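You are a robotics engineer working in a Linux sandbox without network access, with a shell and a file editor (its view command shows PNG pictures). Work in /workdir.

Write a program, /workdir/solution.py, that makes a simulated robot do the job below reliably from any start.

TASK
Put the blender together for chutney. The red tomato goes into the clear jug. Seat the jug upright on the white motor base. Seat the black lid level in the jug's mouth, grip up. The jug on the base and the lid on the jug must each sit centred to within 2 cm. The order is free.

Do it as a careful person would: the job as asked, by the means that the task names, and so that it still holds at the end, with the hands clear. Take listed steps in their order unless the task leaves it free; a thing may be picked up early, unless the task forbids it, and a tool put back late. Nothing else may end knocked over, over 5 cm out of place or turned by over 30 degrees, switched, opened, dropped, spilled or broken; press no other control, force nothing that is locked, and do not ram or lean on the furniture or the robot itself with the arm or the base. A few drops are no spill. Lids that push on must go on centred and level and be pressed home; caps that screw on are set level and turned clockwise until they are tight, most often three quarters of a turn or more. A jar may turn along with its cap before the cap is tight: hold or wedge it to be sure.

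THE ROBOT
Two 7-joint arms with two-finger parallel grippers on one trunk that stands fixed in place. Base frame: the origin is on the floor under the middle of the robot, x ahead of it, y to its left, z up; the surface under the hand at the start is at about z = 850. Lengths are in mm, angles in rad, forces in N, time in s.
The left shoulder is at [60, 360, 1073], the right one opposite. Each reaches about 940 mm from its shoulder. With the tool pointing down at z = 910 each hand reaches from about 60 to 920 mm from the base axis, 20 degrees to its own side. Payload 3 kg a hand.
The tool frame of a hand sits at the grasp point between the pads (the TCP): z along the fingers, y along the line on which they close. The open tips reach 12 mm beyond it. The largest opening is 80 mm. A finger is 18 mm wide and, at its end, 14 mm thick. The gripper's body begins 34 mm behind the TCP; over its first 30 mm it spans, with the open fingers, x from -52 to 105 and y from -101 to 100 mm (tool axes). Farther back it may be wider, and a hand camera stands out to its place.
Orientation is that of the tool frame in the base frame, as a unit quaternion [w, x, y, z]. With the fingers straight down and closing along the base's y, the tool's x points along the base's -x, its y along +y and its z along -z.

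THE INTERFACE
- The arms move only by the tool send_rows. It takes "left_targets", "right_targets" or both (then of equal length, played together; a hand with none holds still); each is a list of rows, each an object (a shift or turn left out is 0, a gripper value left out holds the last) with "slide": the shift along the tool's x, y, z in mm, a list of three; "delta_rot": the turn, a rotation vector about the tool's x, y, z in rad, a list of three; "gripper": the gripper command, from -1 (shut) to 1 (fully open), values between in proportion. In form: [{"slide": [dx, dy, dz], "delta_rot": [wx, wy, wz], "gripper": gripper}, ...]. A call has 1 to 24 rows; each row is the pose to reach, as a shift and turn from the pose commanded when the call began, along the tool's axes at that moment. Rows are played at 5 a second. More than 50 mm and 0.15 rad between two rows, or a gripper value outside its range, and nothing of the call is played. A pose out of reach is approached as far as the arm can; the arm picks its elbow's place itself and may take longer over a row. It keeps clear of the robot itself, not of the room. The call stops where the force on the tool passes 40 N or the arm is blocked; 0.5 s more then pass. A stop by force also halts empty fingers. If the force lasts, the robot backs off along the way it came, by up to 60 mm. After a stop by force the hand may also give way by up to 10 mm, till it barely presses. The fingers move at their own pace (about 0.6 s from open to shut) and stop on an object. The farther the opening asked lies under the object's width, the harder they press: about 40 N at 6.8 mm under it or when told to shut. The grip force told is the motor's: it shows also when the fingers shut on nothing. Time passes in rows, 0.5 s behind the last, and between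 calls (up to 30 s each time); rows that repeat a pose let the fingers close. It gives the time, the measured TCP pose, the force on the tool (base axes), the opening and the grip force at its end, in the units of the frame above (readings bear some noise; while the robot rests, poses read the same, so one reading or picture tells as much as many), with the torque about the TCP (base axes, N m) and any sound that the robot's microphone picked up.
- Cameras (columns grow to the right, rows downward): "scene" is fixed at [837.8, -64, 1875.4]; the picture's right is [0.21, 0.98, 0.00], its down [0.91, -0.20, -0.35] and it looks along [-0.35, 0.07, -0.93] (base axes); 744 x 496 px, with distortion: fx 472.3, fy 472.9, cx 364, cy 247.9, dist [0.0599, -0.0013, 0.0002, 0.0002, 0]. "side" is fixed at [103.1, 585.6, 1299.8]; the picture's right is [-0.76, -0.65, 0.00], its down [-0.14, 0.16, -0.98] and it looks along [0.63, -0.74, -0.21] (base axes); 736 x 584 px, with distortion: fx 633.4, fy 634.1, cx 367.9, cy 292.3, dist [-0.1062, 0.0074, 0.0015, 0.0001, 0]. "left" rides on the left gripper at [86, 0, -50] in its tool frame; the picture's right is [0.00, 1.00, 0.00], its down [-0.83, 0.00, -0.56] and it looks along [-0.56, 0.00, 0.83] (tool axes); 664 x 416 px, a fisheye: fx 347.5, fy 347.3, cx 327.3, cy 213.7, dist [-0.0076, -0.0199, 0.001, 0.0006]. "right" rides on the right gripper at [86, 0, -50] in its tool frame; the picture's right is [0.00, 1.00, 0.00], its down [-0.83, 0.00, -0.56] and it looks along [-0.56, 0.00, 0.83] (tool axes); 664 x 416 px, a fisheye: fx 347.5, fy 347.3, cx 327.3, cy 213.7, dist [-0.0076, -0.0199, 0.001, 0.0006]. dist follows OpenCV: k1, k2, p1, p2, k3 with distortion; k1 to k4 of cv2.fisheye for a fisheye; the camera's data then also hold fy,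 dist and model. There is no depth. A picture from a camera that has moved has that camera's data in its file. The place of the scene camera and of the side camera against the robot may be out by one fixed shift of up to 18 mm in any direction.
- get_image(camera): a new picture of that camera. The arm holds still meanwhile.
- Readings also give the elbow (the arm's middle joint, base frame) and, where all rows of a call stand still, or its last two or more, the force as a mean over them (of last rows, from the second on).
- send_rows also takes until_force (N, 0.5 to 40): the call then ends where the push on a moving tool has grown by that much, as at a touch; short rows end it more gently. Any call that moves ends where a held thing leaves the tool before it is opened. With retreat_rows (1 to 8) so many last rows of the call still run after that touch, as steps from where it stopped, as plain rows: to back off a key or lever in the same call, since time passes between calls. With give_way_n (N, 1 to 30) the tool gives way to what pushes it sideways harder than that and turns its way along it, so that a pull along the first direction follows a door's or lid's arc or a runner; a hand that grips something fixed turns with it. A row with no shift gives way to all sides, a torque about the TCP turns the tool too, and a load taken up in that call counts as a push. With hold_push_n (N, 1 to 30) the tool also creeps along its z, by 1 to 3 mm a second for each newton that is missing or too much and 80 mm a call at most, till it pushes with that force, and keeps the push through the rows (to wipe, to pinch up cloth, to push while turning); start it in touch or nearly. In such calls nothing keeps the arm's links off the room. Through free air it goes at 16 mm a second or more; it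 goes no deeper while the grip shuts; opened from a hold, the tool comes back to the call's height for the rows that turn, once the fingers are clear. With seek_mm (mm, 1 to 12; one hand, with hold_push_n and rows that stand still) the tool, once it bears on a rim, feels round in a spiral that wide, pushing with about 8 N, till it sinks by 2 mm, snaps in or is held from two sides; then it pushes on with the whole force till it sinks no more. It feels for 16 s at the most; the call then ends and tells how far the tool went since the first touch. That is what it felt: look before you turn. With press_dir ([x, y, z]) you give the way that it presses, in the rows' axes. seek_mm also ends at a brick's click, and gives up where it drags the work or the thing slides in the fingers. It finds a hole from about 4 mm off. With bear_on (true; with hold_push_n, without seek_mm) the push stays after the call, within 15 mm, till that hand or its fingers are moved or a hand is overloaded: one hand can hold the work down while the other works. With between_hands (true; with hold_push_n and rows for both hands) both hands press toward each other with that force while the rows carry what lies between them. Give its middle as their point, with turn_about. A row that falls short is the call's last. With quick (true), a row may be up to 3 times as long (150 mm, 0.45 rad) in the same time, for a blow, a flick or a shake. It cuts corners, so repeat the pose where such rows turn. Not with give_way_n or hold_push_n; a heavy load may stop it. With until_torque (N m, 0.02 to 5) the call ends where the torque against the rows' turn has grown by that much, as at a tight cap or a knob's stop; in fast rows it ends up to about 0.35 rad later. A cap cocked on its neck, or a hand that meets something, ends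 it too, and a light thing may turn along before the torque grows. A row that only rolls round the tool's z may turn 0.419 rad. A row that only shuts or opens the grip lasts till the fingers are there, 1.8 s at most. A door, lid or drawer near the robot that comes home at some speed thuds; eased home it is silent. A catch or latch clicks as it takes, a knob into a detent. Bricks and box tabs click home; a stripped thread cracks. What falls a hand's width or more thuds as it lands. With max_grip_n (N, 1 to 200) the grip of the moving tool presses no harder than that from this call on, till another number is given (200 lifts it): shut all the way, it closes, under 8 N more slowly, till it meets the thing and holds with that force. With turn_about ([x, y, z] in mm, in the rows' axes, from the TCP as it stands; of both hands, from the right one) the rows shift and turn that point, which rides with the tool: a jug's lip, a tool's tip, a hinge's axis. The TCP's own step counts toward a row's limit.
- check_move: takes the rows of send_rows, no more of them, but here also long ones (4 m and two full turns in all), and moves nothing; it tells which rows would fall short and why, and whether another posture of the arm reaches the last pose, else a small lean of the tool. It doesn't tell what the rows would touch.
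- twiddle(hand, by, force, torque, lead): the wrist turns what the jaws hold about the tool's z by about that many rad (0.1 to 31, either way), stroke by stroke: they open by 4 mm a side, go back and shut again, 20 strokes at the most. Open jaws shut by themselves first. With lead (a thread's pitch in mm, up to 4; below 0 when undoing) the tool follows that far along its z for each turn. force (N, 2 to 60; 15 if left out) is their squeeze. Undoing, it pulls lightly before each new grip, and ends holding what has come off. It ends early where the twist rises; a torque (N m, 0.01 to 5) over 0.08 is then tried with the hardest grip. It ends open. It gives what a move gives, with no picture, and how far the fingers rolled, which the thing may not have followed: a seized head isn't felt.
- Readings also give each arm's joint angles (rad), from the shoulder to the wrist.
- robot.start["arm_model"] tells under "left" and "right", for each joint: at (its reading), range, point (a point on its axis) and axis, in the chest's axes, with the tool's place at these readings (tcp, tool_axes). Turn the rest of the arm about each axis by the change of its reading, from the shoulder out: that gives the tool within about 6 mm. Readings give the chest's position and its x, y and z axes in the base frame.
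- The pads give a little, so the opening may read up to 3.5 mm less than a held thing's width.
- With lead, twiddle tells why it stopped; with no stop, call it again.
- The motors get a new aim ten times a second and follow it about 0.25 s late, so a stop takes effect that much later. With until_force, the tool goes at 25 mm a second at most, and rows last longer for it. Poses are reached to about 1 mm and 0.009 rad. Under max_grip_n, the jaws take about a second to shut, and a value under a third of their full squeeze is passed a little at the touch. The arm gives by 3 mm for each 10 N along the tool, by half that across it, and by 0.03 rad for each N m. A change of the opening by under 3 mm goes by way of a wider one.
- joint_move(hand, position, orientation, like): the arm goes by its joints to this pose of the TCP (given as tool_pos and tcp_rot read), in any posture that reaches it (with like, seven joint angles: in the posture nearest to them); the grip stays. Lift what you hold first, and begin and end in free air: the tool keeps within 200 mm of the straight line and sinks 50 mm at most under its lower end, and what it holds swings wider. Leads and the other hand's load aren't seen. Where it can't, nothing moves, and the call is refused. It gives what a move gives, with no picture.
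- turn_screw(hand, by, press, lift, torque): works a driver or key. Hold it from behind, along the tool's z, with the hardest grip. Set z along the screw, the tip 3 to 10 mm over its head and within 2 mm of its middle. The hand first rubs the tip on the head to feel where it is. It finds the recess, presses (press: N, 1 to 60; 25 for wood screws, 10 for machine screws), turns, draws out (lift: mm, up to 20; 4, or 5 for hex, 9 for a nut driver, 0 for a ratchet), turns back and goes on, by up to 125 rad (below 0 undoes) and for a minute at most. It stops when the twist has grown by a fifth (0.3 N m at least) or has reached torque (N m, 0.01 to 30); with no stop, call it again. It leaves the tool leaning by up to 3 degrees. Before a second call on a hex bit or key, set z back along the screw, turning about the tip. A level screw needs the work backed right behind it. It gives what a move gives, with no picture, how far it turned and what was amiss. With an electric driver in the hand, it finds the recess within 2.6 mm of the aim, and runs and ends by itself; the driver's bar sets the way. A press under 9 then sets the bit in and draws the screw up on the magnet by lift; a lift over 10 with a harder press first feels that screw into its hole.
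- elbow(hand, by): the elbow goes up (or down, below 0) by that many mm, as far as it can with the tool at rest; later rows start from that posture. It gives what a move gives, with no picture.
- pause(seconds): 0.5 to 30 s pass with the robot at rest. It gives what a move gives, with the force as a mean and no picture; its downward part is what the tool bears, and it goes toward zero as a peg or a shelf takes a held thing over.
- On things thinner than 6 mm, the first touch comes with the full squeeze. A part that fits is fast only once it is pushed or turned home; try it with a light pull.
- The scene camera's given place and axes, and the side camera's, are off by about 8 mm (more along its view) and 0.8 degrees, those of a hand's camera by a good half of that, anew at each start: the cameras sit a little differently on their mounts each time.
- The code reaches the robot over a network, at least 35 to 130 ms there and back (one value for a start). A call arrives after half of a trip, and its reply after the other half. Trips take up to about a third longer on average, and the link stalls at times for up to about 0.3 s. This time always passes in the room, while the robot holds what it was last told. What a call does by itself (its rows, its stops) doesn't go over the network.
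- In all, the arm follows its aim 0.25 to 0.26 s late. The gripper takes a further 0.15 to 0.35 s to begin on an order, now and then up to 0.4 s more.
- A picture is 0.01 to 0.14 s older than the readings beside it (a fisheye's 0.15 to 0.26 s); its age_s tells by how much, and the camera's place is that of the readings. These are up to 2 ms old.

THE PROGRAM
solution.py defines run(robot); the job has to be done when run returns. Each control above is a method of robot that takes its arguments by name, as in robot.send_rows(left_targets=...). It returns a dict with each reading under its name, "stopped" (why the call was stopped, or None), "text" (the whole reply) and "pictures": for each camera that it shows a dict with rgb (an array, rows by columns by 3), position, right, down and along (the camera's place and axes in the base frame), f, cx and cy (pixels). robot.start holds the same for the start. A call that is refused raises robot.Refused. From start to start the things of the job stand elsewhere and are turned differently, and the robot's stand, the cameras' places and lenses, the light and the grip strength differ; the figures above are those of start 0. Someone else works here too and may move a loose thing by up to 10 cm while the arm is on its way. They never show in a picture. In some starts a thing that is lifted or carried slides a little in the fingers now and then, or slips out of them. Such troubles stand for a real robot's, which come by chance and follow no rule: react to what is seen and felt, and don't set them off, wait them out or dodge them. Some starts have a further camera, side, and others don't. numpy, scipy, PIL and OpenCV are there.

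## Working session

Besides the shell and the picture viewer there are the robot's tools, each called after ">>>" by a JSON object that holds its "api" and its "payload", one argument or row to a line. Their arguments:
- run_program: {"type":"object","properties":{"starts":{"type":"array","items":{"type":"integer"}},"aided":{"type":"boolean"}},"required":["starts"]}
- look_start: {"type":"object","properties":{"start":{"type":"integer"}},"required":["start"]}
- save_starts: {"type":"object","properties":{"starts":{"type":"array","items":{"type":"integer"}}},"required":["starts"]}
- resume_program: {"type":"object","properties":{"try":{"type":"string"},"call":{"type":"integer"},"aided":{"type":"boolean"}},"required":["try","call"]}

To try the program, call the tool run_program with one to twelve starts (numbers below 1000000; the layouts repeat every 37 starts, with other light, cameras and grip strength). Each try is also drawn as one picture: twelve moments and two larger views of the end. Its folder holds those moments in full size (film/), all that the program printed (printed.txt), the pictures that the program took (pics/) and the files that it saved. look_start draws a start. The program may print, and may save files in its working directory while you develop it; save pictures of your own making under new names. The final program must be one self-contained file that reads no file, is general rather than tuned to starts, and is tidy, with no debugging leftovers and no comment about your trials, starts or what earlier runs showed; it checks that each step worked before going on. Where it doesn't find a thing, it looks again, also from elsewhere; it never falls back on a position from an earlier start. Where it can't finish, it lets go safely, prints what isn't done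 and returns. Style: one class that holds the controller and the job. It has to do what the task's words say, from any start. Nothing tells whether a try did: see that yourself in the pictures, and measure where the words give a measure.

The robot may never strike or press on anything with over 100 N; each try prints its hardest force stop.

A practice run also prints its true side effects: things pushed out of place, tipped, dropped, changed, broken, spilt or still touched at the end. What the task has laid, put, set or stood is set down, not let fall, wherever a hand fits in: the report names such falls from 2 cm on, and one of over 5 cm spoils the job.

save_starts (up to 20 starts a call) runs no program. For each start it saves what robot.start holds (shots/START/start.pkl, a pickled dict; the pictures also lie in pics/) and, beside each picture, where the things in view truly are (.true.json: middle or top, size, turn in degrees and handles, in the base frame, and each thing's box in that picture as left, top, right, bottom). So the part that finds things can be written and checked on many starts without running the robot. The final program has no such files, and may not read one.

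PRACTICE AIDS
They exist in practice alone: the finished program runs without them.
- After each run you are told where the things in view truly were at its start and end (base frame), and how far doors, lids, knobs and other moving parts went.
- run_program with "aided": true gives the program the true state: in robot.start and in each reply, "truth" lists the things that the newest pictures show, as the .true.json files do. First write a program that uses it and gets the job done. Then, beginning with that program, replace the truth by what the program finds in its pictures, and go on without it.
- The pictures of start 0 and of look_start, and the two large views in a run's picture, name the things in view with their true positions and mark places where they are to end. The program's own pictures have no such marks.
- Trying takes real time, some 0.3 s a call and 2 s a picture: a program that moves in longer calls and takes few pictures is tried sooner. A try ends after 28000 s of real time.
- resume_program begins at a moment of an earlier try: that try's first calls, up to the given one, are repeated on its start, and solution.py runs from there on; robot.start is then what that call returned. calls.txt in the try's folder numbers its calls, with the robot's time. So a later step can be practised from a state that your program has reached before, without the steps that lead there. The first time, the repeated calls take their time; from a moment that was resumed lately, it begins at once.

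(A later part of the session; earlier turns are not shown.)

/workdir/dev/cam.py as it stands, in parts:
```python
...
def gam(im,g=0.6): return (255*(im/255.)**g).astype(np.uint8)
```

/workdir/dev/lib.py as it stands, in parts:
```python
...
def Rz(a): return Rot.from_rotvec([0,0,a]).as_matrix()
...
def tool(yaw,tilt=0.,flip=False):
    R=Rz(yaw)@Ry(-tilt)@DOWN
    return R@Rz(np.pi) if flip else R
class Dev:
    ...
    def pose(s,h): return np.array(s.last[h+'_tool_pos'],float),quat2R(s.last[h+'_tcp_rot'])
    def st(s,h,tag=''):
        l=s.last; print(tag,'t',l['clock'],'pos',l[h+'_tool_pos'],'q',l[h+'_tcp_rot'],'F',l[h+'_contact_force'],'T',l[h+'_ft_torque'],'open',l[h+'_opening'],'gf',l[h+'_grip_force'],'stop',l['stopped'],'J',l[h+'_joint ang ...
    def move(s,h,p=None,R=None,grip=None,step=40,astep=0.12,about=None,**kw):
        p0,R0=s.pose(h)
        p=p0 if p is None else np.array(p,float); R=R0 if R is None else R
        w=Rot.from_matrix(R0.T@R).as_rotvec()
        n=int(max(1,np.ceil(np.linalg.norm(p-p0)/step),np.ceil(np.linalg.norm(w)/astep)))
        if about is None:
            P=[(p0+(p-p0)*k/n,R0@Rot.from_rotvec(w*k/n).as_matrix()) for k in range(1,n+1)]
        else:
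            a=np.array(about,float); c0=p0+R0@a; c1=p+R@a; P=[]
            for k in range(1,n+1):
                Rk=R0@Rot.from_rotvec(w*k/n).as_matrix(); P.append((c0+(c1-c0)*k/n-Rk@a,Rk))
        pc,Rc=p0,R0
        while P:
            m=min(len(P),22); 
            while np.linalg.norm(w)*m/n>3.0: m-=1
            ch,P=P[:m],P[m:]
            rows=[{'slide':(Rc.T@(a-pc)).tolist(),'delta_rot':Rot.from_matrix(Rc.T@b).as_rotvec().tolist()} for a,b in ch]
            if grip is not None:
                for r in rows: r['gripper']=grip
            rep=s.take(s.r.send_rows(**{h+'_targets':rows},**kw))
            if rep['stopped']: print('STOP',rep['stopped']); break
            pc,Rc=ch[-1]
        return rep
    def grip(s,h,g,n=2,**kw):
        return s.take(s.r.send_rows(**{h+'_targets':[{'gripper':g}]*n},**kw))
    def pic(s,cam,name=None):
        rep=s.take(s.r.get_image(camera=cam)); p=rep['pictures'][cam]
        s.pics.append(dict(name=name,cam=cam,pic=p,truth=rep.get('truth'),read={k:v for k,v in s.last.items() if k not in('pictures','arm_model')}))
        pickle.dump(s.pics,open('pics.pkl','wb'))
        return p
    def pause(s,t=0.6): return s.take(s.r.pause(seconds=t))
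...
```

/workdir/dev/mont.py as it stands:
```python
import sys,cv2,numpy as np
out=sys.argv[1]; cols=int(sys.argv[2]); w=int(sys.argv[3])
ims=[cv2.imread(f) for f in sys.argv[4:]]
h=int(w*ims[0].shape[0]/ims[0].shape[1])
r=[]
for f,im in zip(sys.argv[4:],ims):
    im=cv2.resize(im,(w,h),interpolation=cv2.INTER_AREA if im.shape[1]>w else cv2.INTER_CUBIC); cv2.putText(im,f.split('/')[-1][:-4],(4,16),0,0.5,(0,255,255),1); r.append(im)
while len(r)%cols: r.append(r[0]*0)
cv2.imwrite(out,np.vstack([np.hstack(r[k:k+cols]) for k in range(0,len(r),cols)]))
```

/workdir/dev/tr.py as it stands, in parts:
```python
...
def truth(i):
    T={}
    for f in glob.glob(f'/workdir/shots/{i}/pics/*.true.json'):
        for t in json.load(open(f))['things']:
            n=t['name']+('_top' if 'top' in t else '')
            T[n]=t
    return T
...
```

View /workdir/viz/a.png

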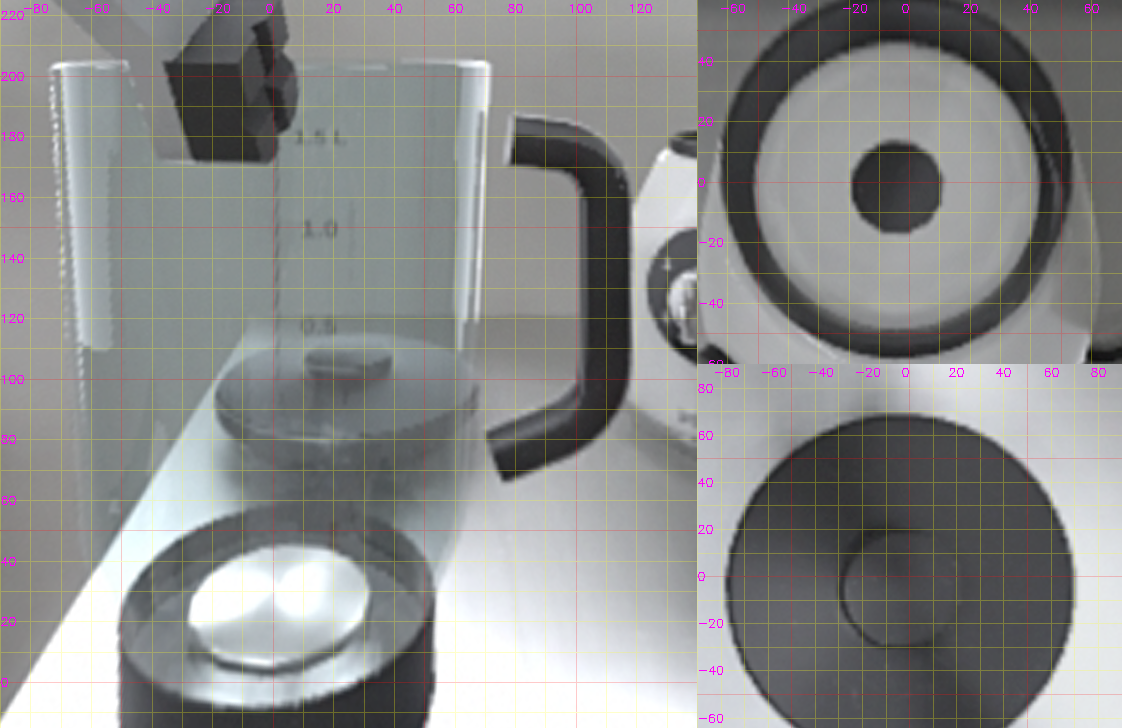

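```bash
cd /workdir; python3 - <<'E'
import re
s=open('dev/lib.py').read()
s=s.replace("""        if about is None:
            P=[(p0+(p-p0)*k/n,R0@Rot.from_rotvec(w*k/n).as_matrix()) for k in range(1,n+1)]
        else:
            a=np.array(about,float); c0=p0+R0@a; c1=p+R@a; P=[]
            for k in range(1,n+1):
                Rk=R0@Rot.from_rotvec(w*k/n).as_matrix(); P.append((c0+(c1-c0)*k/n-Rk@a,Rk))
""","""        if 'until_force' in kw: U=np.arange(1,n+1)/n
        else:
            v=np.array([.3,.7]+[1]*(n-1)+[.6,.25,0,0]); U=np.cumsum(v)/v.sum()
        a=np.zeros(3) if about is None else np.array(about,float); c0=p0+R0@a; c1=p+R@a; P=[]
        for u in U:
            Rk=R0@Rot.from_rotvec(w*u).as_matrix(); P.append((c0+(c1-c0)*u-Rk@a,Rk))
""").replace("m=min(len(P),22); \n            while np.linalg.norm(w)*m/n>3.0: m-=1","m=min(len(P),22)")
s=s.replace("def move(s,h,p=None,R=None,grip=None,step=40,astep=0.12,about=None,**kw):","def move(s,h,p=None,R=None,grip=None,step=40,astep=0.12,about=None,w=None,**kw):")
s=s.replace("        w=Rot.from_matrix(R0.T@R).as_rotvec()\n","        w=Rot.from_matrix(R0.T@R).as_rotvec() if w is None else R0.T@np.array(w,float)\n")
s=s.replace("'J',l[h+'_joint angles'],'elb',l[h+'_elbow'])","'J',np.round(l[h+'_joint angles'],2).tolist(),[v for k,v in l.items() if 'sound' in k or 'heard' in k])")
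s+='''
def show(d,*names):
    for n in names:
        t=d.truth.get(n,{}); print('   ',n,{k:t[k] for k in('centre','top','tilt','yaw','foot_top_z') if k in t})
'''
open('dev/lib.py','w').write(s)
E
cat > dev/e2.py <<'E'
def run(robot):
    d=Dev(robot)
    J=np.array(d.truth["blender jug's rim_top"]['top']); L=np.array(d.truth['blender lid']['centre']); B=np.array(d.truth["blender's base_top"]['top']); T=np.array(d.truth['tomato']['centre'])
    h='right'
    d.move('left',[450,400,1350])
    # rim grasp at azimuth +110 deg, turn by +200
    az=np.radians(110); u=np.array([np.cos(az),np.sin(az),0]); R=tool(az-np.pi/2)
    g=J+u*67+[0,0,-18]
    d.move(h,g+[0,0,80],R,grip=0.2); d.st(h,'above'); d.pic(h,'aboverim')
    d.move(h,g,R,until_force=8); d.st(h,'at rim'); d.grip(h,-1,4); d.st(h,'shut'); d.pause(1); d.st(h,'pause')
    d.move(h,g+[0,0,15],step=10); d.pause(1); d.st(h,'lifted'); d.pic('side','rimlift'); show(d,'blender jug','blender jug_top',"blender jug's rim_top")
    p,R0=d.pose(h); a=R0.T@(J-p)
    turn=np.radians(-150+360)*0+np.radians(170)
    R1=Rz(turn)@R0; d.move(h,J-R1@a,R1,about=a,w=[0,0,turn]); d.pause(1); d.st(h,'turned'); d.pic('side','turned'); show(d,'blender jug','blender jug_top',"blender jug's rim_top")
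    p,_=d.pose(h); d.move(h,p-[0,0,20],step=4,until_force=8); d.st(h,'down'); d.grip(h,0.1,3); p,_=d.pose(h); d.move(h,p+[0,0,120]); d.move(h,[450,-250,1250],tool(0),grip=1,w=[0,0,-(az-np.pi/2+turn)]); d.st(h,'away')
    d.pic('scene'); show(d,'blender jug','blender jug_top',"blender jug's rim_top")
    J=np.array(d.truth["blender jug's rim_top"]['top'])
    h='left'; R=tool(np.radians(-20))
    d.move(h,[T[0],T[1],1150],R); d.move(h,T+[0,0,70]); d.pic(h,'tom'); d.move(h,T+[0,0,0],until_force=8); d.st(h,'at tom'); d.grip(h,-1,6,max_grip_n=15); d.st(h,'shut')
    d.move(h,[T[0],T[1],1130]); d.pause(1); d.st(h,'lifted'); d.pic(h,'tomheld'); d.move(h,[J[0],J[1],1130]); d.move(h,[J[0],J[1],1060]); d.move(h,[J[0],J[1],1000],step=4,until_force=4); d.st(h,'in mouth'); d.pic('side','mouth')
    p,_=d.pose(h); d.move(h,p+[0,0,3]); rep=d.grip(h,1,6); print(rep['text']); d.move(h,p+[0,0,120]); d.pic(h,'inside'); show(d,'tomato','blender jug_top'); d.move(h,[450,400,1300])
    h='right'; R=tool(np.radians(20))
    d.move(h,[L[0],L[1],1150],R); d.move(h,[L[0],L[1],930]); d.pic(h,'lid'); d.move(h,[L[0],L[1],880],step=4,until_force=4); d.st(h,'touch lid'); p,_=d.pose(h); d.move(h,p+[0,0,2]); d.grip(h,-1,6); d.st(h,'shut')
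    d.move(h,[L[0],L[1],1140]); d.pause(1); d.st(h,'lifted'); d.pic(h,'lidheld'); show(d,'blender lid'); d.move(h,[J[0],J[1],1140]); d.pic('side','lidabove'); d.move(h,[J[0],J[1],1100]); d.move(h,[J[0],J[1],1050],step=3,until_force=4); d.st(h,'lid touch'); d.pic('side','lidtouch'); show(d,'blender lid')
    for f in (8,8,8):
        rep=d.move(h,[J[0],J[1],1050],step=1.5,until_force=f); d.pause(.6); d.st(h,'press'); d.pic('scene'); show(d,'blender lid')
    d.grip(h,1,4); p,_=d.pose(h); d.move(h,p+[0,0,100]); d.pic('side','lidon'); show(d,'blender lid','blender jug')
E
cat dev/lib.py dev/e2.py > solution.py
```

```text
(no output)
```

>>> {"api": "run_program", "payload": {
  "starts": [0],
  "aided": true
}}

```text
start 0: the program ran to its end; ended at 114 s after 62 calls; force stops 0; side effects: none; picture: runs/006_start0/film.png
truly, at the start (base frame, mm): tomato middle [741.0, 168.0, 876.0]; blender jug top [584.0, 28.0, 872.0], turned 0.0 degrees; blender jug middle [609.0, 28.0, 953.0], turned 0.0 degrees; blender's base top [831.0, -173.0, 1000.0], turned -48.0 degrees; blender lid middle [589.0, -165.0, 869.0], turned -33.0 degrees; blender jug's rim top [584.0, 28.0, 1055.0], turned 90.0 degrees; blender drive middle [831.0, -173.0, 996.0], turned to -0.0 degrees (shut 0.0, open 180.0); blender speed dial middle [769.0, -104.0, 935.0], turned to 0.0 degrees (shut 0.0, open 120.0)
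truly, at the end (base frame, mm): tomato middle [595.0, 26.0, 898.0]; blender jug top [593.0, 20.0, 872.0], turned 162.0 degrees; blender jug middle [569.0, 27.0, 953.0], turned 162.0 degrees; blender's base top [831.0, -173.0, 1000.0], turned -48.0 degrees; blender lid middle [593.0, 19.0, 1062.0], turned -33.0 degrees; blender jug's rim top [593.0, 20.0, 1055.0], turned -108.0 degrees; blender speed dial middle [769.0, -104.0, 935.0], turned to 0.0 degrees (shut 0.0, open 120.0); kettle lid middle [901.0, 135.0, 1065.0], turned to -0.0 degrees (shut 0.0, open 82.0); blender drive middle [831.0, -173.0, 996.0], turned to -0.0 degrees (shut 0.0, open 180.0); kettle switch middle [803.0, 83.0, 888.0], turned to 0.0 degrees (shut 0.0, open 14.0); blender middle [831.0, -173.0, 925.0], turned -138.0 degrees; kettle middle [900.0, 107.0, 964.0], turned -90.0 degrees
truly, parts that move: blender drive turns from 0 (shut) to 180 (open) degrees: -0 at the start, -0 to -0 on the way, -0 at the end; blender speed dial turns from 0 (shut) to 120 (open) degrees: 0 at the start, 0 to 0 on the way, 0 at the end; kettle switch turns from 0 (shut) to 14 (open) degrees: 0 at the start, 0 to 0 on the way, 0 at the end; kettle lid turns from 0 (shut) to 82 (open) degrees: -0 at the start, -0 to -0 on the way, -0 at the end; kitchen scale tare button slides from 0 (shut) to 2 (open) mm: -0 at the start, -0 to -0 on the way, -0 at the end; timer dial turns from 0 (shut) to 355 (open) degrees: 0 at the start, 0 to 0 on the way, 0 at the end
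os [590.0, -164.9, 1138.7] q [0.002, -0.174, 0.985, 0.0] F [0.2, 0.7, -0.2] T [-0.03, -0.02, 0.0] open 50.8 gf 40.4 stop None J [-0.24, 0.01, 0.59, 1.88, -0.01, 1.25, 0.01] []
    blender lid {'centre': [591.0, -165.0, 1119.0], 'tilt': 0, 'yaw': -33.0, 'foot_top_z': [1100.0, 1139.0]}
STOP stopped in row 9 (right hand): the force on the tool changed by as much as was asked; the commanded pose now lies on the row's line, as far along as the tool got
lid touch t 101.0 pos [592.0, 19.4, 1081.5] q [0.002, -0.174, 0.985, 0.0] F [0.1, -0.9, -0.2] T [0.01, 0.02, -0.03] open 50.8 gf 40.2 stop stopped in row 9 (right hand): the force on the tool changed by as much as was asked; the commanded pose now lies on the row's line, as far along as the tool got J [0.03, 0.4, 0.7, 1.61, -0.27, 1.23, 0.44] []
    blender lid {'centre': [592.0, 20.0, 1062.0], 'tilt': 0, 'yaw': -33.0, 'foot_top_z': [1043.0, 1082.0]}
STOP stopped in row 4 (right hand): the force on the tool changed by as much as was asked; the commanded pose now lies on the row's line, as far along as the tool got
press t 103.8 pos [592.1, 19.5, 1081.5] q [0.003, -0.174, 0.985, 0.0] F [0.6, -0.5, 1.2] T [0.02, -0.03, 0.0] open 50.8 gf 39.7 stop None J [0.03, 0.39, 0.7, 1.61, -0.27, 1.23, 0.44] []
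    blender lid {'centre': [593.0, 20.0, 1062.0], 'tilt': 0, 'yaw': -33.0, 'foot_top_z': [1043.0, 1082.0]}
STOP stopped in row 4 (right hand): the force on the tool changed by as much as was asked; the commanded pose now lies on the row's line, as far along as the tool got
press t 106.6 pos [592.9, 19.9, 1081.5] q [0.003, -0.174, 0.985, 0.0] F [0.4, 0.9, 0.0] T [0.04, -0.03, -0.03] open 50.8 gf 40.2 stop None J [0.03, 0.4, 0.7, 1.61, -0.27, 1.23, 0.44] []
    blender lid {'centre': [593.0, 20.0, 1062.0], 'tilt': 0, 'yaw': -33.0, 'foot_top_z': [1043.0, 1082.0]}
STOP stopped in row 5 (right hand): the force on the tool changed by as much as was asked; the commanded pose now lies on the row's line, as far along as the tool got
press t 109.4 pos [592.4, 19.4, 1081.5] q [0.003, -0.174, 0.985, 0.0] F [0.0, -0.3, 0.1] T [0.02, -0.05, 0.01] open 50.8 gf 40.1 stop None J [0.03, 0.39, 0.7, 1.61, -0.27, 1.23, 0.43] []
    blender lid {'centre': [593.0, 19.0, 1062.0], 'tilt': 0, 'yaw': -33.0, 'foot_top_z': [1043.0, 1082.0]}
    blender lid {'centre': [593.0, 19.0, 1062.0], 'tilt': 0, 'yaw': -33.0, 'foot_top_z': [1043.0, 1082.0]}
    blender jug {'centre': [569.0, 27.0, 953.0], 'tilt': 0, 'yaw': 162.0, 'foot_top_z': [850.0, 1055.0]}
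```

```bash
cd /workdir; cat > dev/pr.sh <<'E'
#!/bin/bash
sed -e 's/the force on the tool changed by as much as was asked; the commanded pose now lies on the row.s line, as far along as the tool got/TOUCH/' -e 's/stopped in row/row/' $1/printed.txt | grep -v -e '^left_' -e '^right_' -e '^chest' -e '^STOP.*TOUCH' | cut -c1-${2:-260}
E
chmod +x dev/pr.sh; dev/pr.sh runs/006_start0 | head -34; P=runs/006_start0/pics; ls $P | grep png | tr '\n' ' '
```

```text
above t 6.2 pos [562.4, 91.6, 1116.5] q [-0.001, -0.174, 0.985, -0.001] F [0.5, -0.1, -0.1] T [-0.02, 0.01, 0.01] open 47.9 gf 0.0 stop None J [0.45, 0.41, 0.36, 1.42, -0.14, 1.34, 0.46] []
at rim t 10.2 pos [560.8, 91.1, 1036.3] q [0.0, -0.174, 0.985, 0.003] F [-0.8, -0.2, 0.2] T [0.01, 0.03, -0.02] open 47.9 gf 0.0 stop None J [0.44, 0.43, 0.35, 1.59, -0.16, 1.14, 0.48] []
shut t 12.3 pos [560.6, 91.0, 1037.5] q [0.001, -0.174, 0.985, -0.007] F [0.6, -0.1, 3.2] T [-0.63, -0.2, 0.04] open 3.3 gf 40.3 stop None J [0.45, 0.44, 0.35, 1.58, -0.17, 1.16, 0.48] []
pause t 13.8 pos [560.6, 91.0, 1037.5] q [0.001, -0.174, 0.985, -0.008] F [0.0, -0.6, 2.5] T [-0.62, -0.18, 0.04] open 3.3 gf 40.0 stop None J [0.45, 0.44, 0.35, 1.58, -0.17, 1.16, 0.48] []
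lifted t 17.6 pos [561.0, 90.3, 1051.8] q [-0.001, -0.174, 0.985, 0.001] F [-0.2, 0.3, -6.5] T [0.45, 0.2, 0.0] open 3.0 gf 39.7 stop None J [0.44, 0.42, 0.35, 1.57, -0.15, 1.18, 0.47] []
    blender jug {'centre': [601.0, 30.0, 963.0], 'tilt': 4, 'yaw': -6.0, 'foot_top_z': [854.0, 1072.0]}
    blender jug_top {'top': [574.0, 37.0, 883.0], 'yaw': -6.0}
    blender jug's rim_top {'top': [578.0, 25.0, 1066.0], 'yaw': 84.0}
turned t 26.5 pos [595.4, -37.6, 1052.2] q [0.001, 0.996, 0.085, 0.004] F [-0.8, 0.2, -7.3] T [-0.46, -0.11, -0.02] open 3.0 gf 40.6 stop None J [0.05, 0.28, 0.55, 1.8, -0.17, 1.1, -2.66] []
    blender jug {'centre': [568.0, 29.0, 963.0], 'tilt': 4, 'yaw': 164.0, 'foot_top_z': [853.0, 1073.0]}
    blender jug_top {'top': [594.0, 17.0, 884.0], 'yaw': 164.0}
    blender jug's rim_top {'top': [590.0, 29.0, 1066.0], 'yaw': -106.0}
down t 28.2 pos [595.3, -37.9, 1041.8] q [-0.005, 0.996, 0.087, 0.001] F [0.2, -0.6, -6.0] T [-0.3, -0.1, 0.0] open 3.0 gf 40.3 stop row 5 (right hand): TOUCH J [0.04, 0.29, 0.55, 1.82, -0.16, 1.08, -2.67] []
away t 39.8 pos [449.7, -249.2, 1250.5] q [-0.007, 0.0, 1.0, 0.001] F [0.7, -0.1, -0.3] T [0.02, 0.01, 0.02] open 79.9 gf 0.1 stop None J [-0.3, -0.52, 0.43, 2.07, 0.21, 1.57, 0.07] []
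    blender jug {'centre': [569.0, 26.0, 953.0], 'tilt': 0, 'yaw': 165.0, 'foot_top_z': [850.0, 1055.0]}
    blender jug_top {'top': [593.0, 20.0, 872.0], 'yaw': 165.0}
    blender jug's rim_top {'top': [593.0, 20.0, 1055.0], 'yaw': -105.0}
at tom t 50.0 pos [742.8, 167.9, 879.7] q [0.001, 0.173, 0.985, -0.001] F [0.3, -0.5, 0.7] T [0.02, -0.01, 0.02] open 80.0 gf 0.1 stop None J [0.21, 0.71, 0.08, 1.53, -0.07, 0.9, -0.04] []
shut t 53.2 pos [741.1, 167.7, 876.8] q [-0.001, 0.173, 0.985, -0.001] F [0.0, -0.2, 0.6] T [0.01, -0.01, -0.01] open 61.2 gf 12.4 stop None J [0.21, 0.71, 0.08, 1.53, -0.07, 0.9, -0.04] []
lifted t 57.9 pos [741.4, 169.2, 1129.3] q [0.001, 0.173, 0.985, 0.002] F [-0.1, 0.0, -0.4] T [0.0, -0.02, 0.0] open 61.1 gf 12.1 stop None J [0.21, 0.52, 0.1, 1.19, -0.05, 1.43, -0.05] []
in mouth t 66.3 pos [592.9, 19.7, 1020.8] q [0.002, 0.174, 0.985, 0.0] F [-0.7, 0.5, -0.2] T [0.07, -0.04, -0.04] open 61.1 gf 11.7 stop row 12 (left hand): TOUCH J [0.39, 0.3, 0.2, 1.81, -0.07, 1.04, 0.26] []
clock: 70.4
left joints allow a turn about the tool's z of: [4.014, -1.92]
heard: thud
    tomato {'centre': [595.0, 26.0, 898.0]}
    blender jug_top {'top': [593.0, 20.0, 872.0], 'yaw': 162.0}
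touch lid t 85.3 pos [588.8, -164.5, 887.3] q [0.001, -0.174, 0.985, 0.0] F [0.2, 0.1, -0.4] T [0.0, -0.04, -0.02] open 79.9 gf 0.1 stop row 13 (right hand): TOUCH J [-0.18, 0.36, 0.54, 2.17, -0.3, 0.68, 0.21] []
shut t 89.3 pos [588.4, -165.5, 889.2] q [0.002, -0.174, 0.985, 0.0] F [0.1, -0.5, 0.3] T [-0.02, 0.04, 0.0] open 50.8 gf 39.7 stop None J [-0.18, 0.36, 0.54, 2.17, -0.29, 0.68, 0.21] []
lifted t 93.9 pos [590.0, -164.9, 1138.7] q [0.002, -0.174, 0.985, 0.0] F [0.2, 0.7, -0.2] T [-0.03, -0.02, 0.0] open 50.8 gf 40.4 stop None J [-0.24, 0.01, 0.59, 1.88, -0.01, 1.25, 0.01] []
    blender lid {'centre': [591.0, -165.0, 1119.0], 'tilt': 0, 'yaw': -33.0, 'foot_top_z': [1100.0, 1139.0]}
lid touch t 101.0 pos [592.0, 19.4, 1081.5] q [0.002, -0.174, 0.985, 0.0] F [0.1, -0.9, -0.2] T [0.01, 0.02, -0.03] open 50.8 gf 40.2 stop row 9 (right hand): TOUCH J [0.03, 0.4, 0.7, 1.61, -0.27, 1.23, 0.44] []
    blender lid {'centre': [592.0, 20.0, 1062.0], 'tilt': 0, 'yaw': -33.0, 'foot_top_z': [1043.0, 1082.0]}
press t 103.8 pos [592.1, 19.5, 1081.5] q [0.003, -0.174, 0.985, 0.0] F [0.6, -0.5, 1.2] T [0.02, -0.03, 0.0] open 50.8 gf 39.7 stop None J [0.03, 0.39, 0.7, 1.61, -0.27, 1.23, 0.44] []
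    blender lid {'centre': [593.0, 20.0, 1062.0], 'tilt': 0, 'yaw': -33.0, 'foot_top_z': [1043.0, 1082.0]}
000_left.png 000_right.png 000_scene.png 000_side.png 004_right.png 012_side.png 017_side.png 025_scene.png 029_left.png 035_left.png 041_side.png 046_left.png 051_right.png 059_right.png 061_side.png 065_side.png 068_scene.png 071_scene.png 074_scene.png 077_side.png 
```

```bash
cd /workdir; P=runs/006_start0/pics; python3 dev/mont.py viz/a.png 3 560 $P/004_right.png $P/035_left.png $P/046_left.png $P/051_right.png $P/059_right.png $P/041_side.png; tail -3 runs/006_start0/calls.txt; python3 - <<'E'
import cv2,numpy as np
P='/workdir/runs/006_start0/pics/'
ims=[cv2.resize(cv2.imread(P+f)[150:540,250:520],None,fx=2,fy=2,interpolation=cv2.INTER_CUBIC) for f in ('012_side.png','041_side.png','065_side.png')]
cv2.imwrite('/workdir/viz/b.png',np.hstack(ims))
E
```

```text
60 111.3 s send_rows
61 113.5 s send_rows
62 113.6 s get_image
```

View /workdir/viz/a.png

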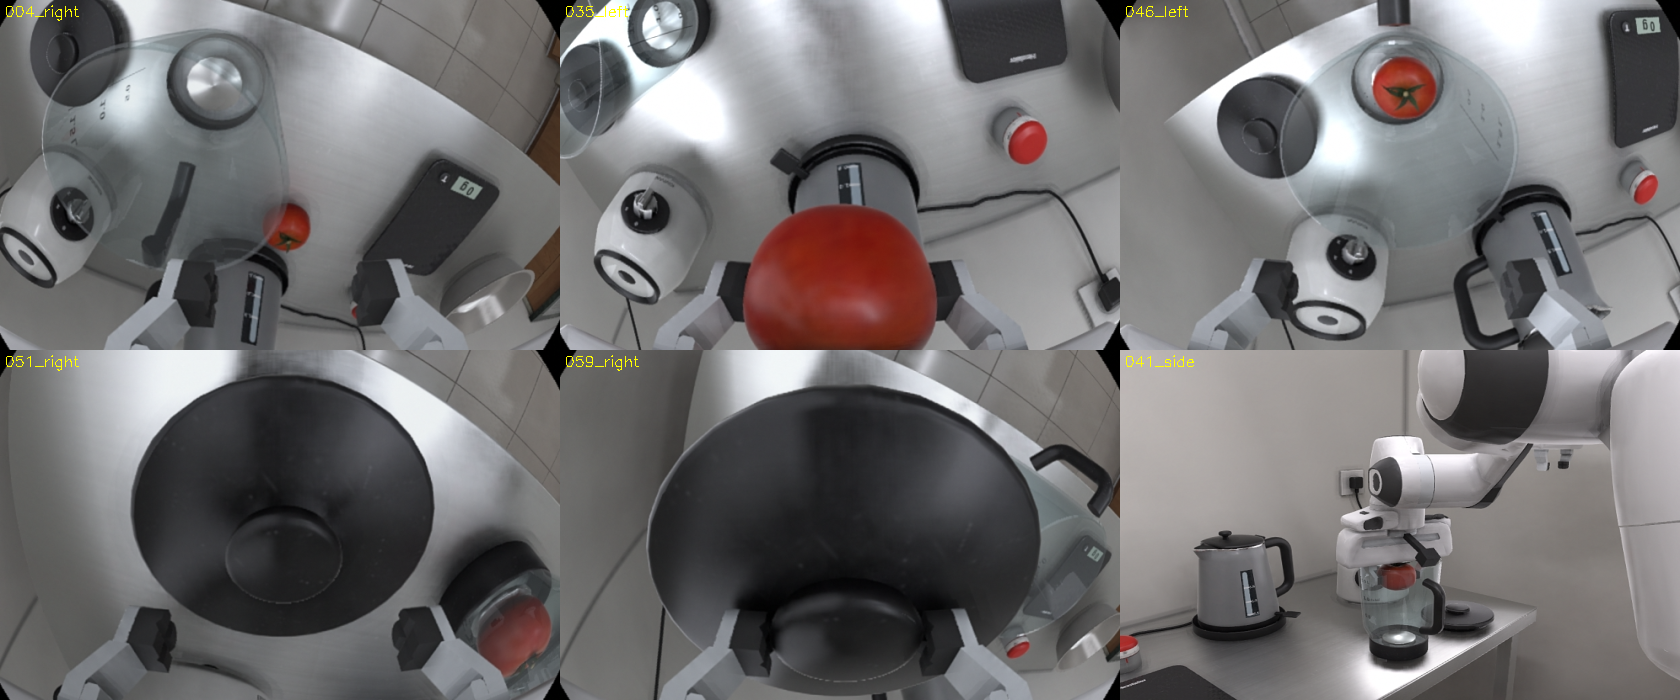

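View /workdir/viz/b.png

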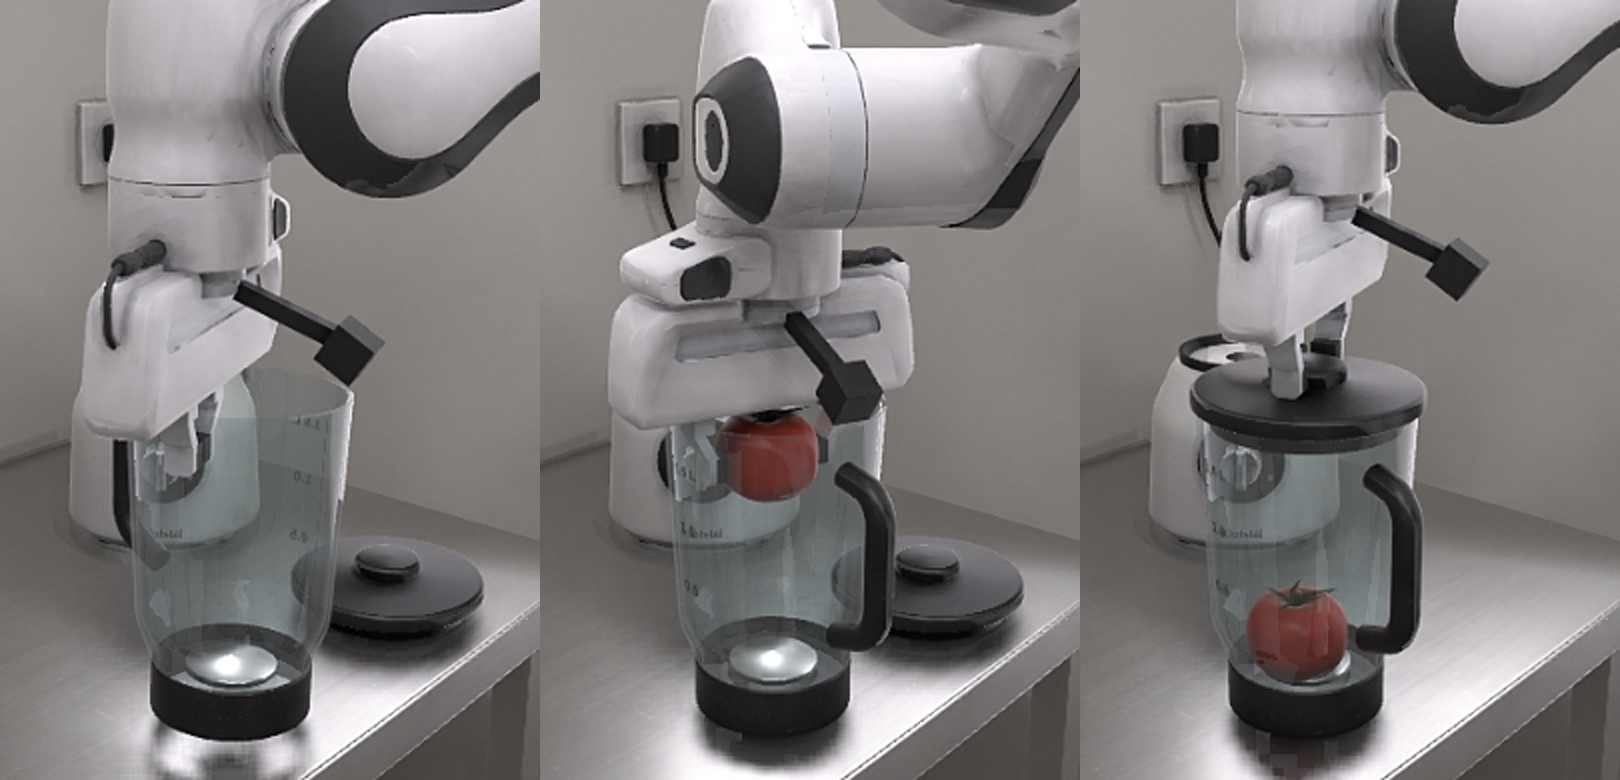

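```bash
cd /workdir; cat > dev/e3.py <<'E'
def jug(d):
    d.pic('scene'); J=np.array(d.truth["blender jug_top"]['top']); J[2]=850; return J,np.radians(d.truth['blender jug']['yaw'])
def run(robot):
    d=Dev(robot); h='right'
    J,a=jug(d)
    d.move(h,[430,-50,1200],tool(0))
    for tilt,r,z in ((45,103,168),(70,106,135),(45,106,135)):
        J,a=jug(d); u=np.array([np.cos(a),np.sin(a),0]); R=tool(a-np.pi,np.radians(tilt)); g=J+u*r+[0,0,z]
        d.move(h,g-R[:,2]*70,R,grip=0.3); d.st(h,f'pre {tilt}'); d.move(h,g,R,until_force=6,step=5); d.st(h,'at'); d.grip(h,-1,5,max_grip_n=200); d.st(h,'shut')
        p,_=d.pose(h); d.move(h,p+[0,0,30],step=6); d.pause(1); d.st(h,'lift'); d.pic('side'); d.pic('right'); show(d,'blender jug','blender jug_top')
        d.pause(4); d.pic('scene'); show(d,'blender jug','blender jug_top')
        d.move(h,p,step=6); d.st(h,'down'); d.grip(h,0.3,5); p,R=d.pose(h); d.move(h,p-R[:,2]*70); d.pic('scene'); show(d,'blender jug')
E
cat dev/lib.py dev/e3.py > solution.py
```

```text
(no output)
```

>>> {"api": "resume_program", "payload": {
  "try": "runs/006_start0",
  "call": 62,
  "aided": true
}}

```text
start 0: the program ran to its end; ended at 192 s after 44 calls; force stops 0; side effects: none; picture: runs/007_start0/film.png
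truly, at the start (base frame, mm): tomato middle [741.0, 168.0, 876.0]; blender jug top [584.0, 28.0, 872.0], turned 0.0 degrees; blender jug middle [609.0, 28.0, 953.0], turned 0.0 degrees; blender's base top [831.0, -173.0, 1000.0], turned -48.0 degrees; blender lid middle [589.0, -165.0, 869.0], turned -33.0 degrees; blender jug's rim top [584.0, 28.0, 1055.0], turned 90.0 degrees; blender drive middle [831.0, -173.0, 996.0], turned to -0.0 degrees (shut 0.0, open 180.0); blender speed dial middle [769.0, -104.0, 935.0], turned to 0.0 degrees (shut 0.0, open 120.0)
truly, at the end (base frame, mm): tomato middle [594.0, 29.0, 898.0]; blender jug top [591.0, 22.0, 872.0], turned 164.0 degrees; blender jug middle [567.0, 29.0, 953.0], turned 164.0 degrees; blender's base top [831.0, -173.0, 1000.0], turned -48.0 degrees; blender lid middle [591.0, 21.0, 1062.0], turned -31.0 degrees; blender jug's rim top [591.0, 22.0, 1055.0], turned -106.0 degrees; kitchen scale tare button middle [594.0, 345.0, 869.0], slid to -0.0 (shut 0.0, open 2.0); blender speed dial middle [769.0, -104.0, 935.0], turned to 0.0 degrees (shut 0.0, open 120.0); kettle switch middle [803.0, 83.0, 888.0], turned to 0.0 degrees (shut 0.0, open 14.0); kitchen scale middle [680.0, 400.0, 859.0], turned -90.0 degrees
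truly, parts that move: blender drive turns from 0 (shut) to 180 (open) degrees: -0 at the start, -0 to -0 on the way, -0 at the end; blender speed dial turns from 0 (shut) to 120 (open) degrees: 0 at the start, 0 to 0 on the way, 0 at the end; kettle switch turns from 0 (shut) to 14 (open) degrees: 0 at the start, 0 to 0 on the way, 0 at the end; kettle lid turns from 0 (shut) to 82 (open) degrees: -0 at the start, -0 to -0 on the way, -0 at the end; kitchen scale tare button slides from 0 (shut) to 2 (open) mm: -0 at the start, -0 to -0 on the way, -0 at the end; timer dial turns from 0 (shut) to 355 (open) degrees: 0 at the start, 0 to 0 on the way, 0 at the end
.02, 0.0, 0.04] open 51.8 gf 0.0 stop None J [-0.86, -1.14, 1.72, 2.27, -0.26, 0.38, 1.73] []
shut t 150.2 pos [491.9, 52.0, 984.3] q [0.567, 0.129, 0.809, -0.09] F [0.1, 0.4, -0.6] T [0.01, 0.03, 0.0] open 17.7 gf 39.7 stop None J [-0.86, -1.14, 1.72, 2.27, -0.26, 0.38, 1.73] []
lift t 154.4 pos [491.9, 53.2, 1015.4] q [0.568, 0.125, 0.809, -0.09] F [-0.2, -0.1, -4.0] T [-0.04, 0.21, -0.07] open 17.7 gf 41.0 stop None J [-0.83, -1.11, 1.67, 2.27, -0.28, 0.41, 1.68] []
    blender jug {'centre': [561.0, 32.0, 966.0], 'tilt': 13, 'yaw': 163.0, 'foot_top_z': [844.0, 1087.0]}
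    blender jug_top {'top': [568.0, 30.0, 881.0], 'yaw': 163.0}
    blender jug {'centre': [562.0, 32.0, 966.0], 'tilt': 13, 'yaw': 163.0, 'foot_top_z': [844.0, 1087.0]}
    blender jug_top {'top': [568.0, 30.0, 881.0], 'yaw': 163.0}
down t 162.2 pos [491.5, 51.8, 984.4] q [0.572, 0.125, 0.805, -0.089] F [0.4, -0.9, 0.8] T [-0.07, -0.19, 0.0] open 17.7 gf 40.2 stop None J [-0.85, -1.16, 1.72, 2.28, -0.26, 0.37, 1.74] []
    blender jug {'centre': [569.0, 28.0, 953.0], 'tilt': 0, 'yaw': 163.0, 'foot_top_z': [850.0, 1055.0]}
pre 45 t 169.7 pos [443.8, 67.2, 1034.5] q [0.379, 0.136, 0.914, -0.058] F [-0.5, 0.4, -0.6] T [0.03, -0.01, 0.05] open 51.5 gf 0.0 stop None J [-0.71, -0.65, 1.61, 2.26, -0.17, 0.61, 1.42] []
at t 173.3 pos [492.0, 51.7, 984.5] q [0.38, 0.136, 0.913, -0.058] F [-0.7, -0.1, -1.4] T [0.02, -0.03, 0.01] open 51.5 gf 0.1 stop None J [-0.97, -0.7, 1.79, 2.24, -0.15, 0.45, 1.4] []
shut t 175.3 pos [491.9, 51.8, 984.5] q [0.38, 0.136, 0.913, -0.055] F [-0.4, 0.3, -0.1] T [-0.06, 0.04, 0.03] open 18.2 gf 40.4 stop None J [-0.96, -0.7, 1.79, 2.25, -0.15, 0.44, 1.41] []
lift t 179.5 pos [492.3, 51.7, 1014.6] q [0.379, 0.138, 0.914, -0.054] F [-1.2, -0.3, -4.9] T [0.1, 0.29, 0.01] open 18.2 gf 39.9 stop None J [-0.91, -0.65, 1.72, 2.23, -0.19, 0.5, 1.4] []
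    blender jug {'centre': [561.0, 31.0, 965.0], 'tilt': 13, 'yaw': 163.0, 'foot_top_z': [844.0, 1086.0]}
    blender jug_top {'top': [568.0, 30.0, 881.0], 'yaw': 163.0}
    blender jug {'centre': [561.0, 31.0, 965.0], 'tilt': 13, 'yaw': 163.0, 'foot_top_z': [844.0, 1087.0]}
    blender jug_top {'top': [568.0, 30.0, 881.0], 'yaw': 163.0}
down t 187.2 pos [490.2, 52.1, 985.8] q [0.388, 0.136, 0.91, -0.057] F [-0.9, 0.9, 0.1] T [-0.16, -0.31, 0.0] open 18.2 gf 39.7 stop None J [-0.96, -0.71, 1.78, 2.25, -0.17, 0.44, 1.43] []
    blender jug {'centre': [567.0, 29.0, 953.0], 'tilt': 0, 'yaw': 164.0, 'foot_top_z': [850.0, 1055.0]}
```

```bash
cd /workdir; dev/pr.sh runs/007_start0 | head -12; P=runs/007_start0/pics; python3 dev/mont.py viz/a.png 2 600 $(ls $P/*_side.png | tail -3 | head -2) $(ls $P/*_right.png | tail -3 | head -2)
```

```text
pre 45 t 119.7 pos [447.5, 67.3, 1068.4] q [0.376, 0.147, 0.913, -0.058] F [0.3, 0.7, -0.5] T [0.04, 0.0, -0.01] open 51.6 gf 0.1 stop None J [-0.67, -0.43, 1.57, 2.2, -0.47, 0.74, 1.59] []
at t 123.2 pos [495.3, 51.7, 1017.6] q [0.38, 0.144, 0.912, -0.061] F [-0.2, 0.1, -0.1] T [-0.02, -0.01, 0.0] open 51.6 gf 0.1 stop None J [-0.98, -0.52, 1.78, 2.2, -0.44, 0.57, 1.57] []
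shut t 125.2 pos [495.2, 51.8, 1017.1] q [0.38, 0.145, 0.911, -0.062] F [-0.5, -0.2, 1.1] T [0.02, 0.0, -0.02] open 18.0 gf 40.0 stop None J [-0.98, -0.52, 1.78, 2.2, -0.44, 0.57, 1.57] []
lift t 129.4 pos [494.2, 51.9, 1048.0] q [0.378, 0.145, 0.912, -0.061] F [-0.3, 0.2, -3.9] T [0.06, 0.22, -0.01] open 18.0 gf 39.7 stop None J [-0.91, -0.45, 1.72, 2.17, -0.48, 0.64, 1.56] []
    blender jug {'centre': [552.0, 33.0, 966.0], 'tilt': 14, 'yaw': 162.0, 'foot_top_z': [844.0, 1088.0]}
    blender jug_top {'top': [557.0, 31.0, 882.0], 'yaw': 162.0}
    blender jug {'centre': [552.0, 33.0, 966.0], 'tilt': 14, 'yaw': 162.0, 'foot_top_z': [844.0, 1088.0]}
    blender jug_top {'top': [557.0, 31.0, 882.0], 'yaw': 162.0}
down t 137.2 pos [494.9, 52.5, 1018.0] q [0.384, 0.144, 0.91, -0.06] F [-1.6, 0.3, 0.1] T [-0.04, -0.23, 0.02] open 18.0 gf 40.1 stop None J [-0.98, -0.52, 1.78, 2.2, -0.46, 0.57, 1.59] []
    blender jug {'centre': [570.0, 28.0, 953.0], 'tilt': 0, 'yaw': 162.0, 'foot_top_z': [850.0, 1055.0]}
pre 70 t 144.6 pos [430.6, 73.7, 1009.1] q [0.566, 0.128, 0.809, -0.09] F [0.0, -0.5, -0.3] T [-0.02, 0.02, -0.01] open 51.8 gf 0.1 stop None J [-0.68, -1.02, 1.68, 2.29, -0.4, 0.56, 1.82] []
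at t 148.0 pos [492.1, 52.1, 984.2] q [0.566, 0.129, 0.809, -0.09] F [0.4, 0.4, -0.2] T [0.02, 0.0, 0.04] open 51.8 gf 0.0 stop None J [-0.86, -1.14, 1.72, 2.27, -0.26, 0.38, 1.73] []
```

View /workdir/viz/a.png

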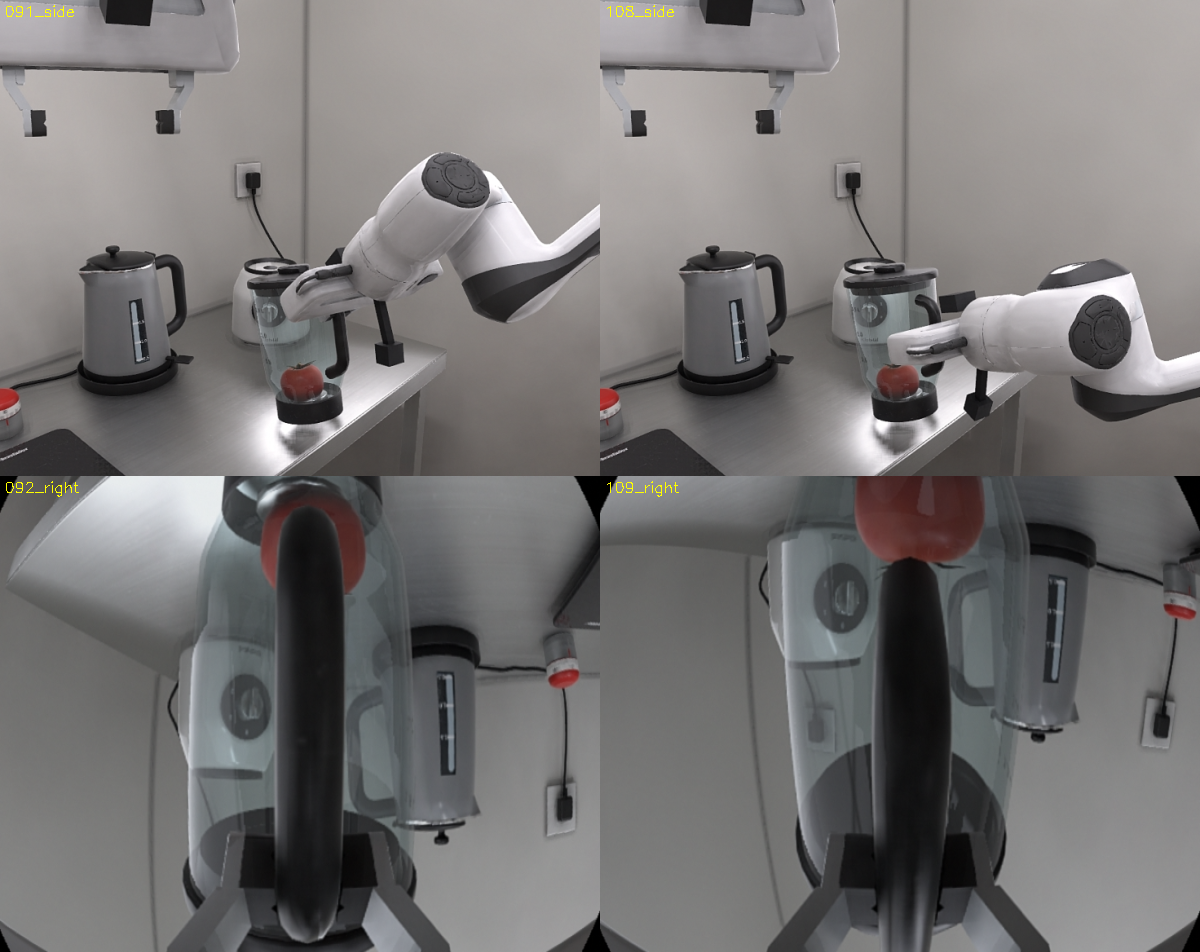

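```bash
cd /workdir; cat >> dev/cam.py <<'E'
def ray(p,uv):
    uv=np.asarray(uv,float).reshape(-1,1,2); K=np.array([[p['f'],0,p['cx']],[0,p['fy'],p['cy']],[0,0,1]])
    if p['model']=='fisheye':
        a=(uv[:,0,0]-p['cx'])/p['f']; b=(uv[:,0,1]-p['cy'])/p['fy']; rd=np.hypot(a,b)+1e-9; th=rd.copy(); k=p['dist']
        for _ in range(10):
            t2=th*th; th=rd/(1+t2*(k[0]+t2*(k[1]+t2*(k[2]+t2*k[3]))))
        d=np.stack([a/rd*np.sin(th),b/rd*np.sin(th),np.cos(th)],-1)
    else:
        n=cv2.undistortPoints(uv,K,np.array(p['dist']))[:,0]; d=np.c_[n,np.ones(len(n))]; d/=np.linalg.norm(d,axis=1)[:,None]
    return d@np.array([p['right'],p['down'],p['along']])
def onz(p,uv,z):
    d=ray(p,uv); return p['position']+d*((z-p['position'][2])/d[:,2])[:,None]
E
python3 - <<'E'
import sys,pickle; sys.path.insert(0,'dev')
from cam import *
P={q['name']:q['pic'] for q in pickle.load(open('runs/005_start0/pics.pkl','rb'))}
print('wall foot',onz(P['jugtop'],[(209,60),(208,100)],0).round()); print('table corner',onz(P['jugtop'],[(140,114),(300,104),(160,300)],850).round())
s=pickle.load(open('shots/15/start.pkl','rb'))['pictures']['right']
print('15',onz(s,[(221*664/660,132*416/440)],850).round(),onz(s,[(243*664/660,60*416/440)],0).round())
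s=pickle.load(open('shots/8/start.pkl','rb'))['pictures']['right']
print('8',onz(s,[(264*664/660,82*416/440)],850).round(),onz(s,[(270*664/660,40*416/440)],0).round())
im=P['lidtop']['rgb']; cv2.imwrite('viz/a.png',gam(cv2.resize(np.hstack([im[290:400,120:230],im[290:400,450:560]]),None,fx=4,fy=4,interpolation=cv2.INTER_CUBIC),0.5)[...,::-1])
E
cat > dev/e3.py <<'E'
def jug(d):
    d.pic('scene'); J=np.array(d.truth["blender jug_top"]['top']); J[2]=850; return J,np.radians(d.truth['blender jug']['yaw'])
def run(robot):
    d=Dev(robot); h='right'
    J,a=jug(d)
    d.move(h,[430,-50,1200],tool(0))
    for tilt,al,roll,r,z,op in ((0,0,0,92,178,.3),(90,0,0,108,140,.3),(90,0,0,108,155,.3),(90,60,0,108,140,-.15),(90,70,90,86,178,0)):
        J,a=jug(d); u=np.array([np.cos(a),np.sin(a),0]); R=tool(a-np.pi+np.radians(al),np.radians(tilt))@Rz(np.radians(roll)); g=J+u*r+[0,0,z]
        if tilt==0: g+=[0,0,4]+u*8
        d.move(h,g-R[:,2]*70+u*10,R,grip=op); d.st(h,f'pre {tilt} {al} {roll}'); d.move(h,g-R[:,2]*30); rep=d.move(h,g,R,until_force=6,step=5); d.st(h,'at'); d.grip(h,-1,5,max_grip_n=200); d.st(h,'shut')
        p,_=d.pose(h); d.move(h,p+[0,0,30],step=6); d.pause(1); d.st(h,'lift'); d.pic('side'); d.pic('right'); show(d,'blender jug','blender jug_top')
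        d.pause(4); d.pic('scene'); show(d,'blender jug')
        d.move(h,p,step=6); d.grip(h,op,5); p,R=d.pose(h); d.move(h,p-R[:,2]*70); d.pic('scene'); show(d,'blender jug')
E
cat dev/lib.py dev/e3.py > solution.py
```

```text
wall foot [[ 201. -534.    0.]
 [ 366. -534.    0.]]
table corner [[ 491. -345.  850.]
 [ 492. -104.  850.]
 [ 786. -340.  850.]]
15 [[ 543. -352.  850.]] [[ 551. -507.    0.]]
8 [[ 484. -341.  850.]] [[ 490. -461.    0.]]
```

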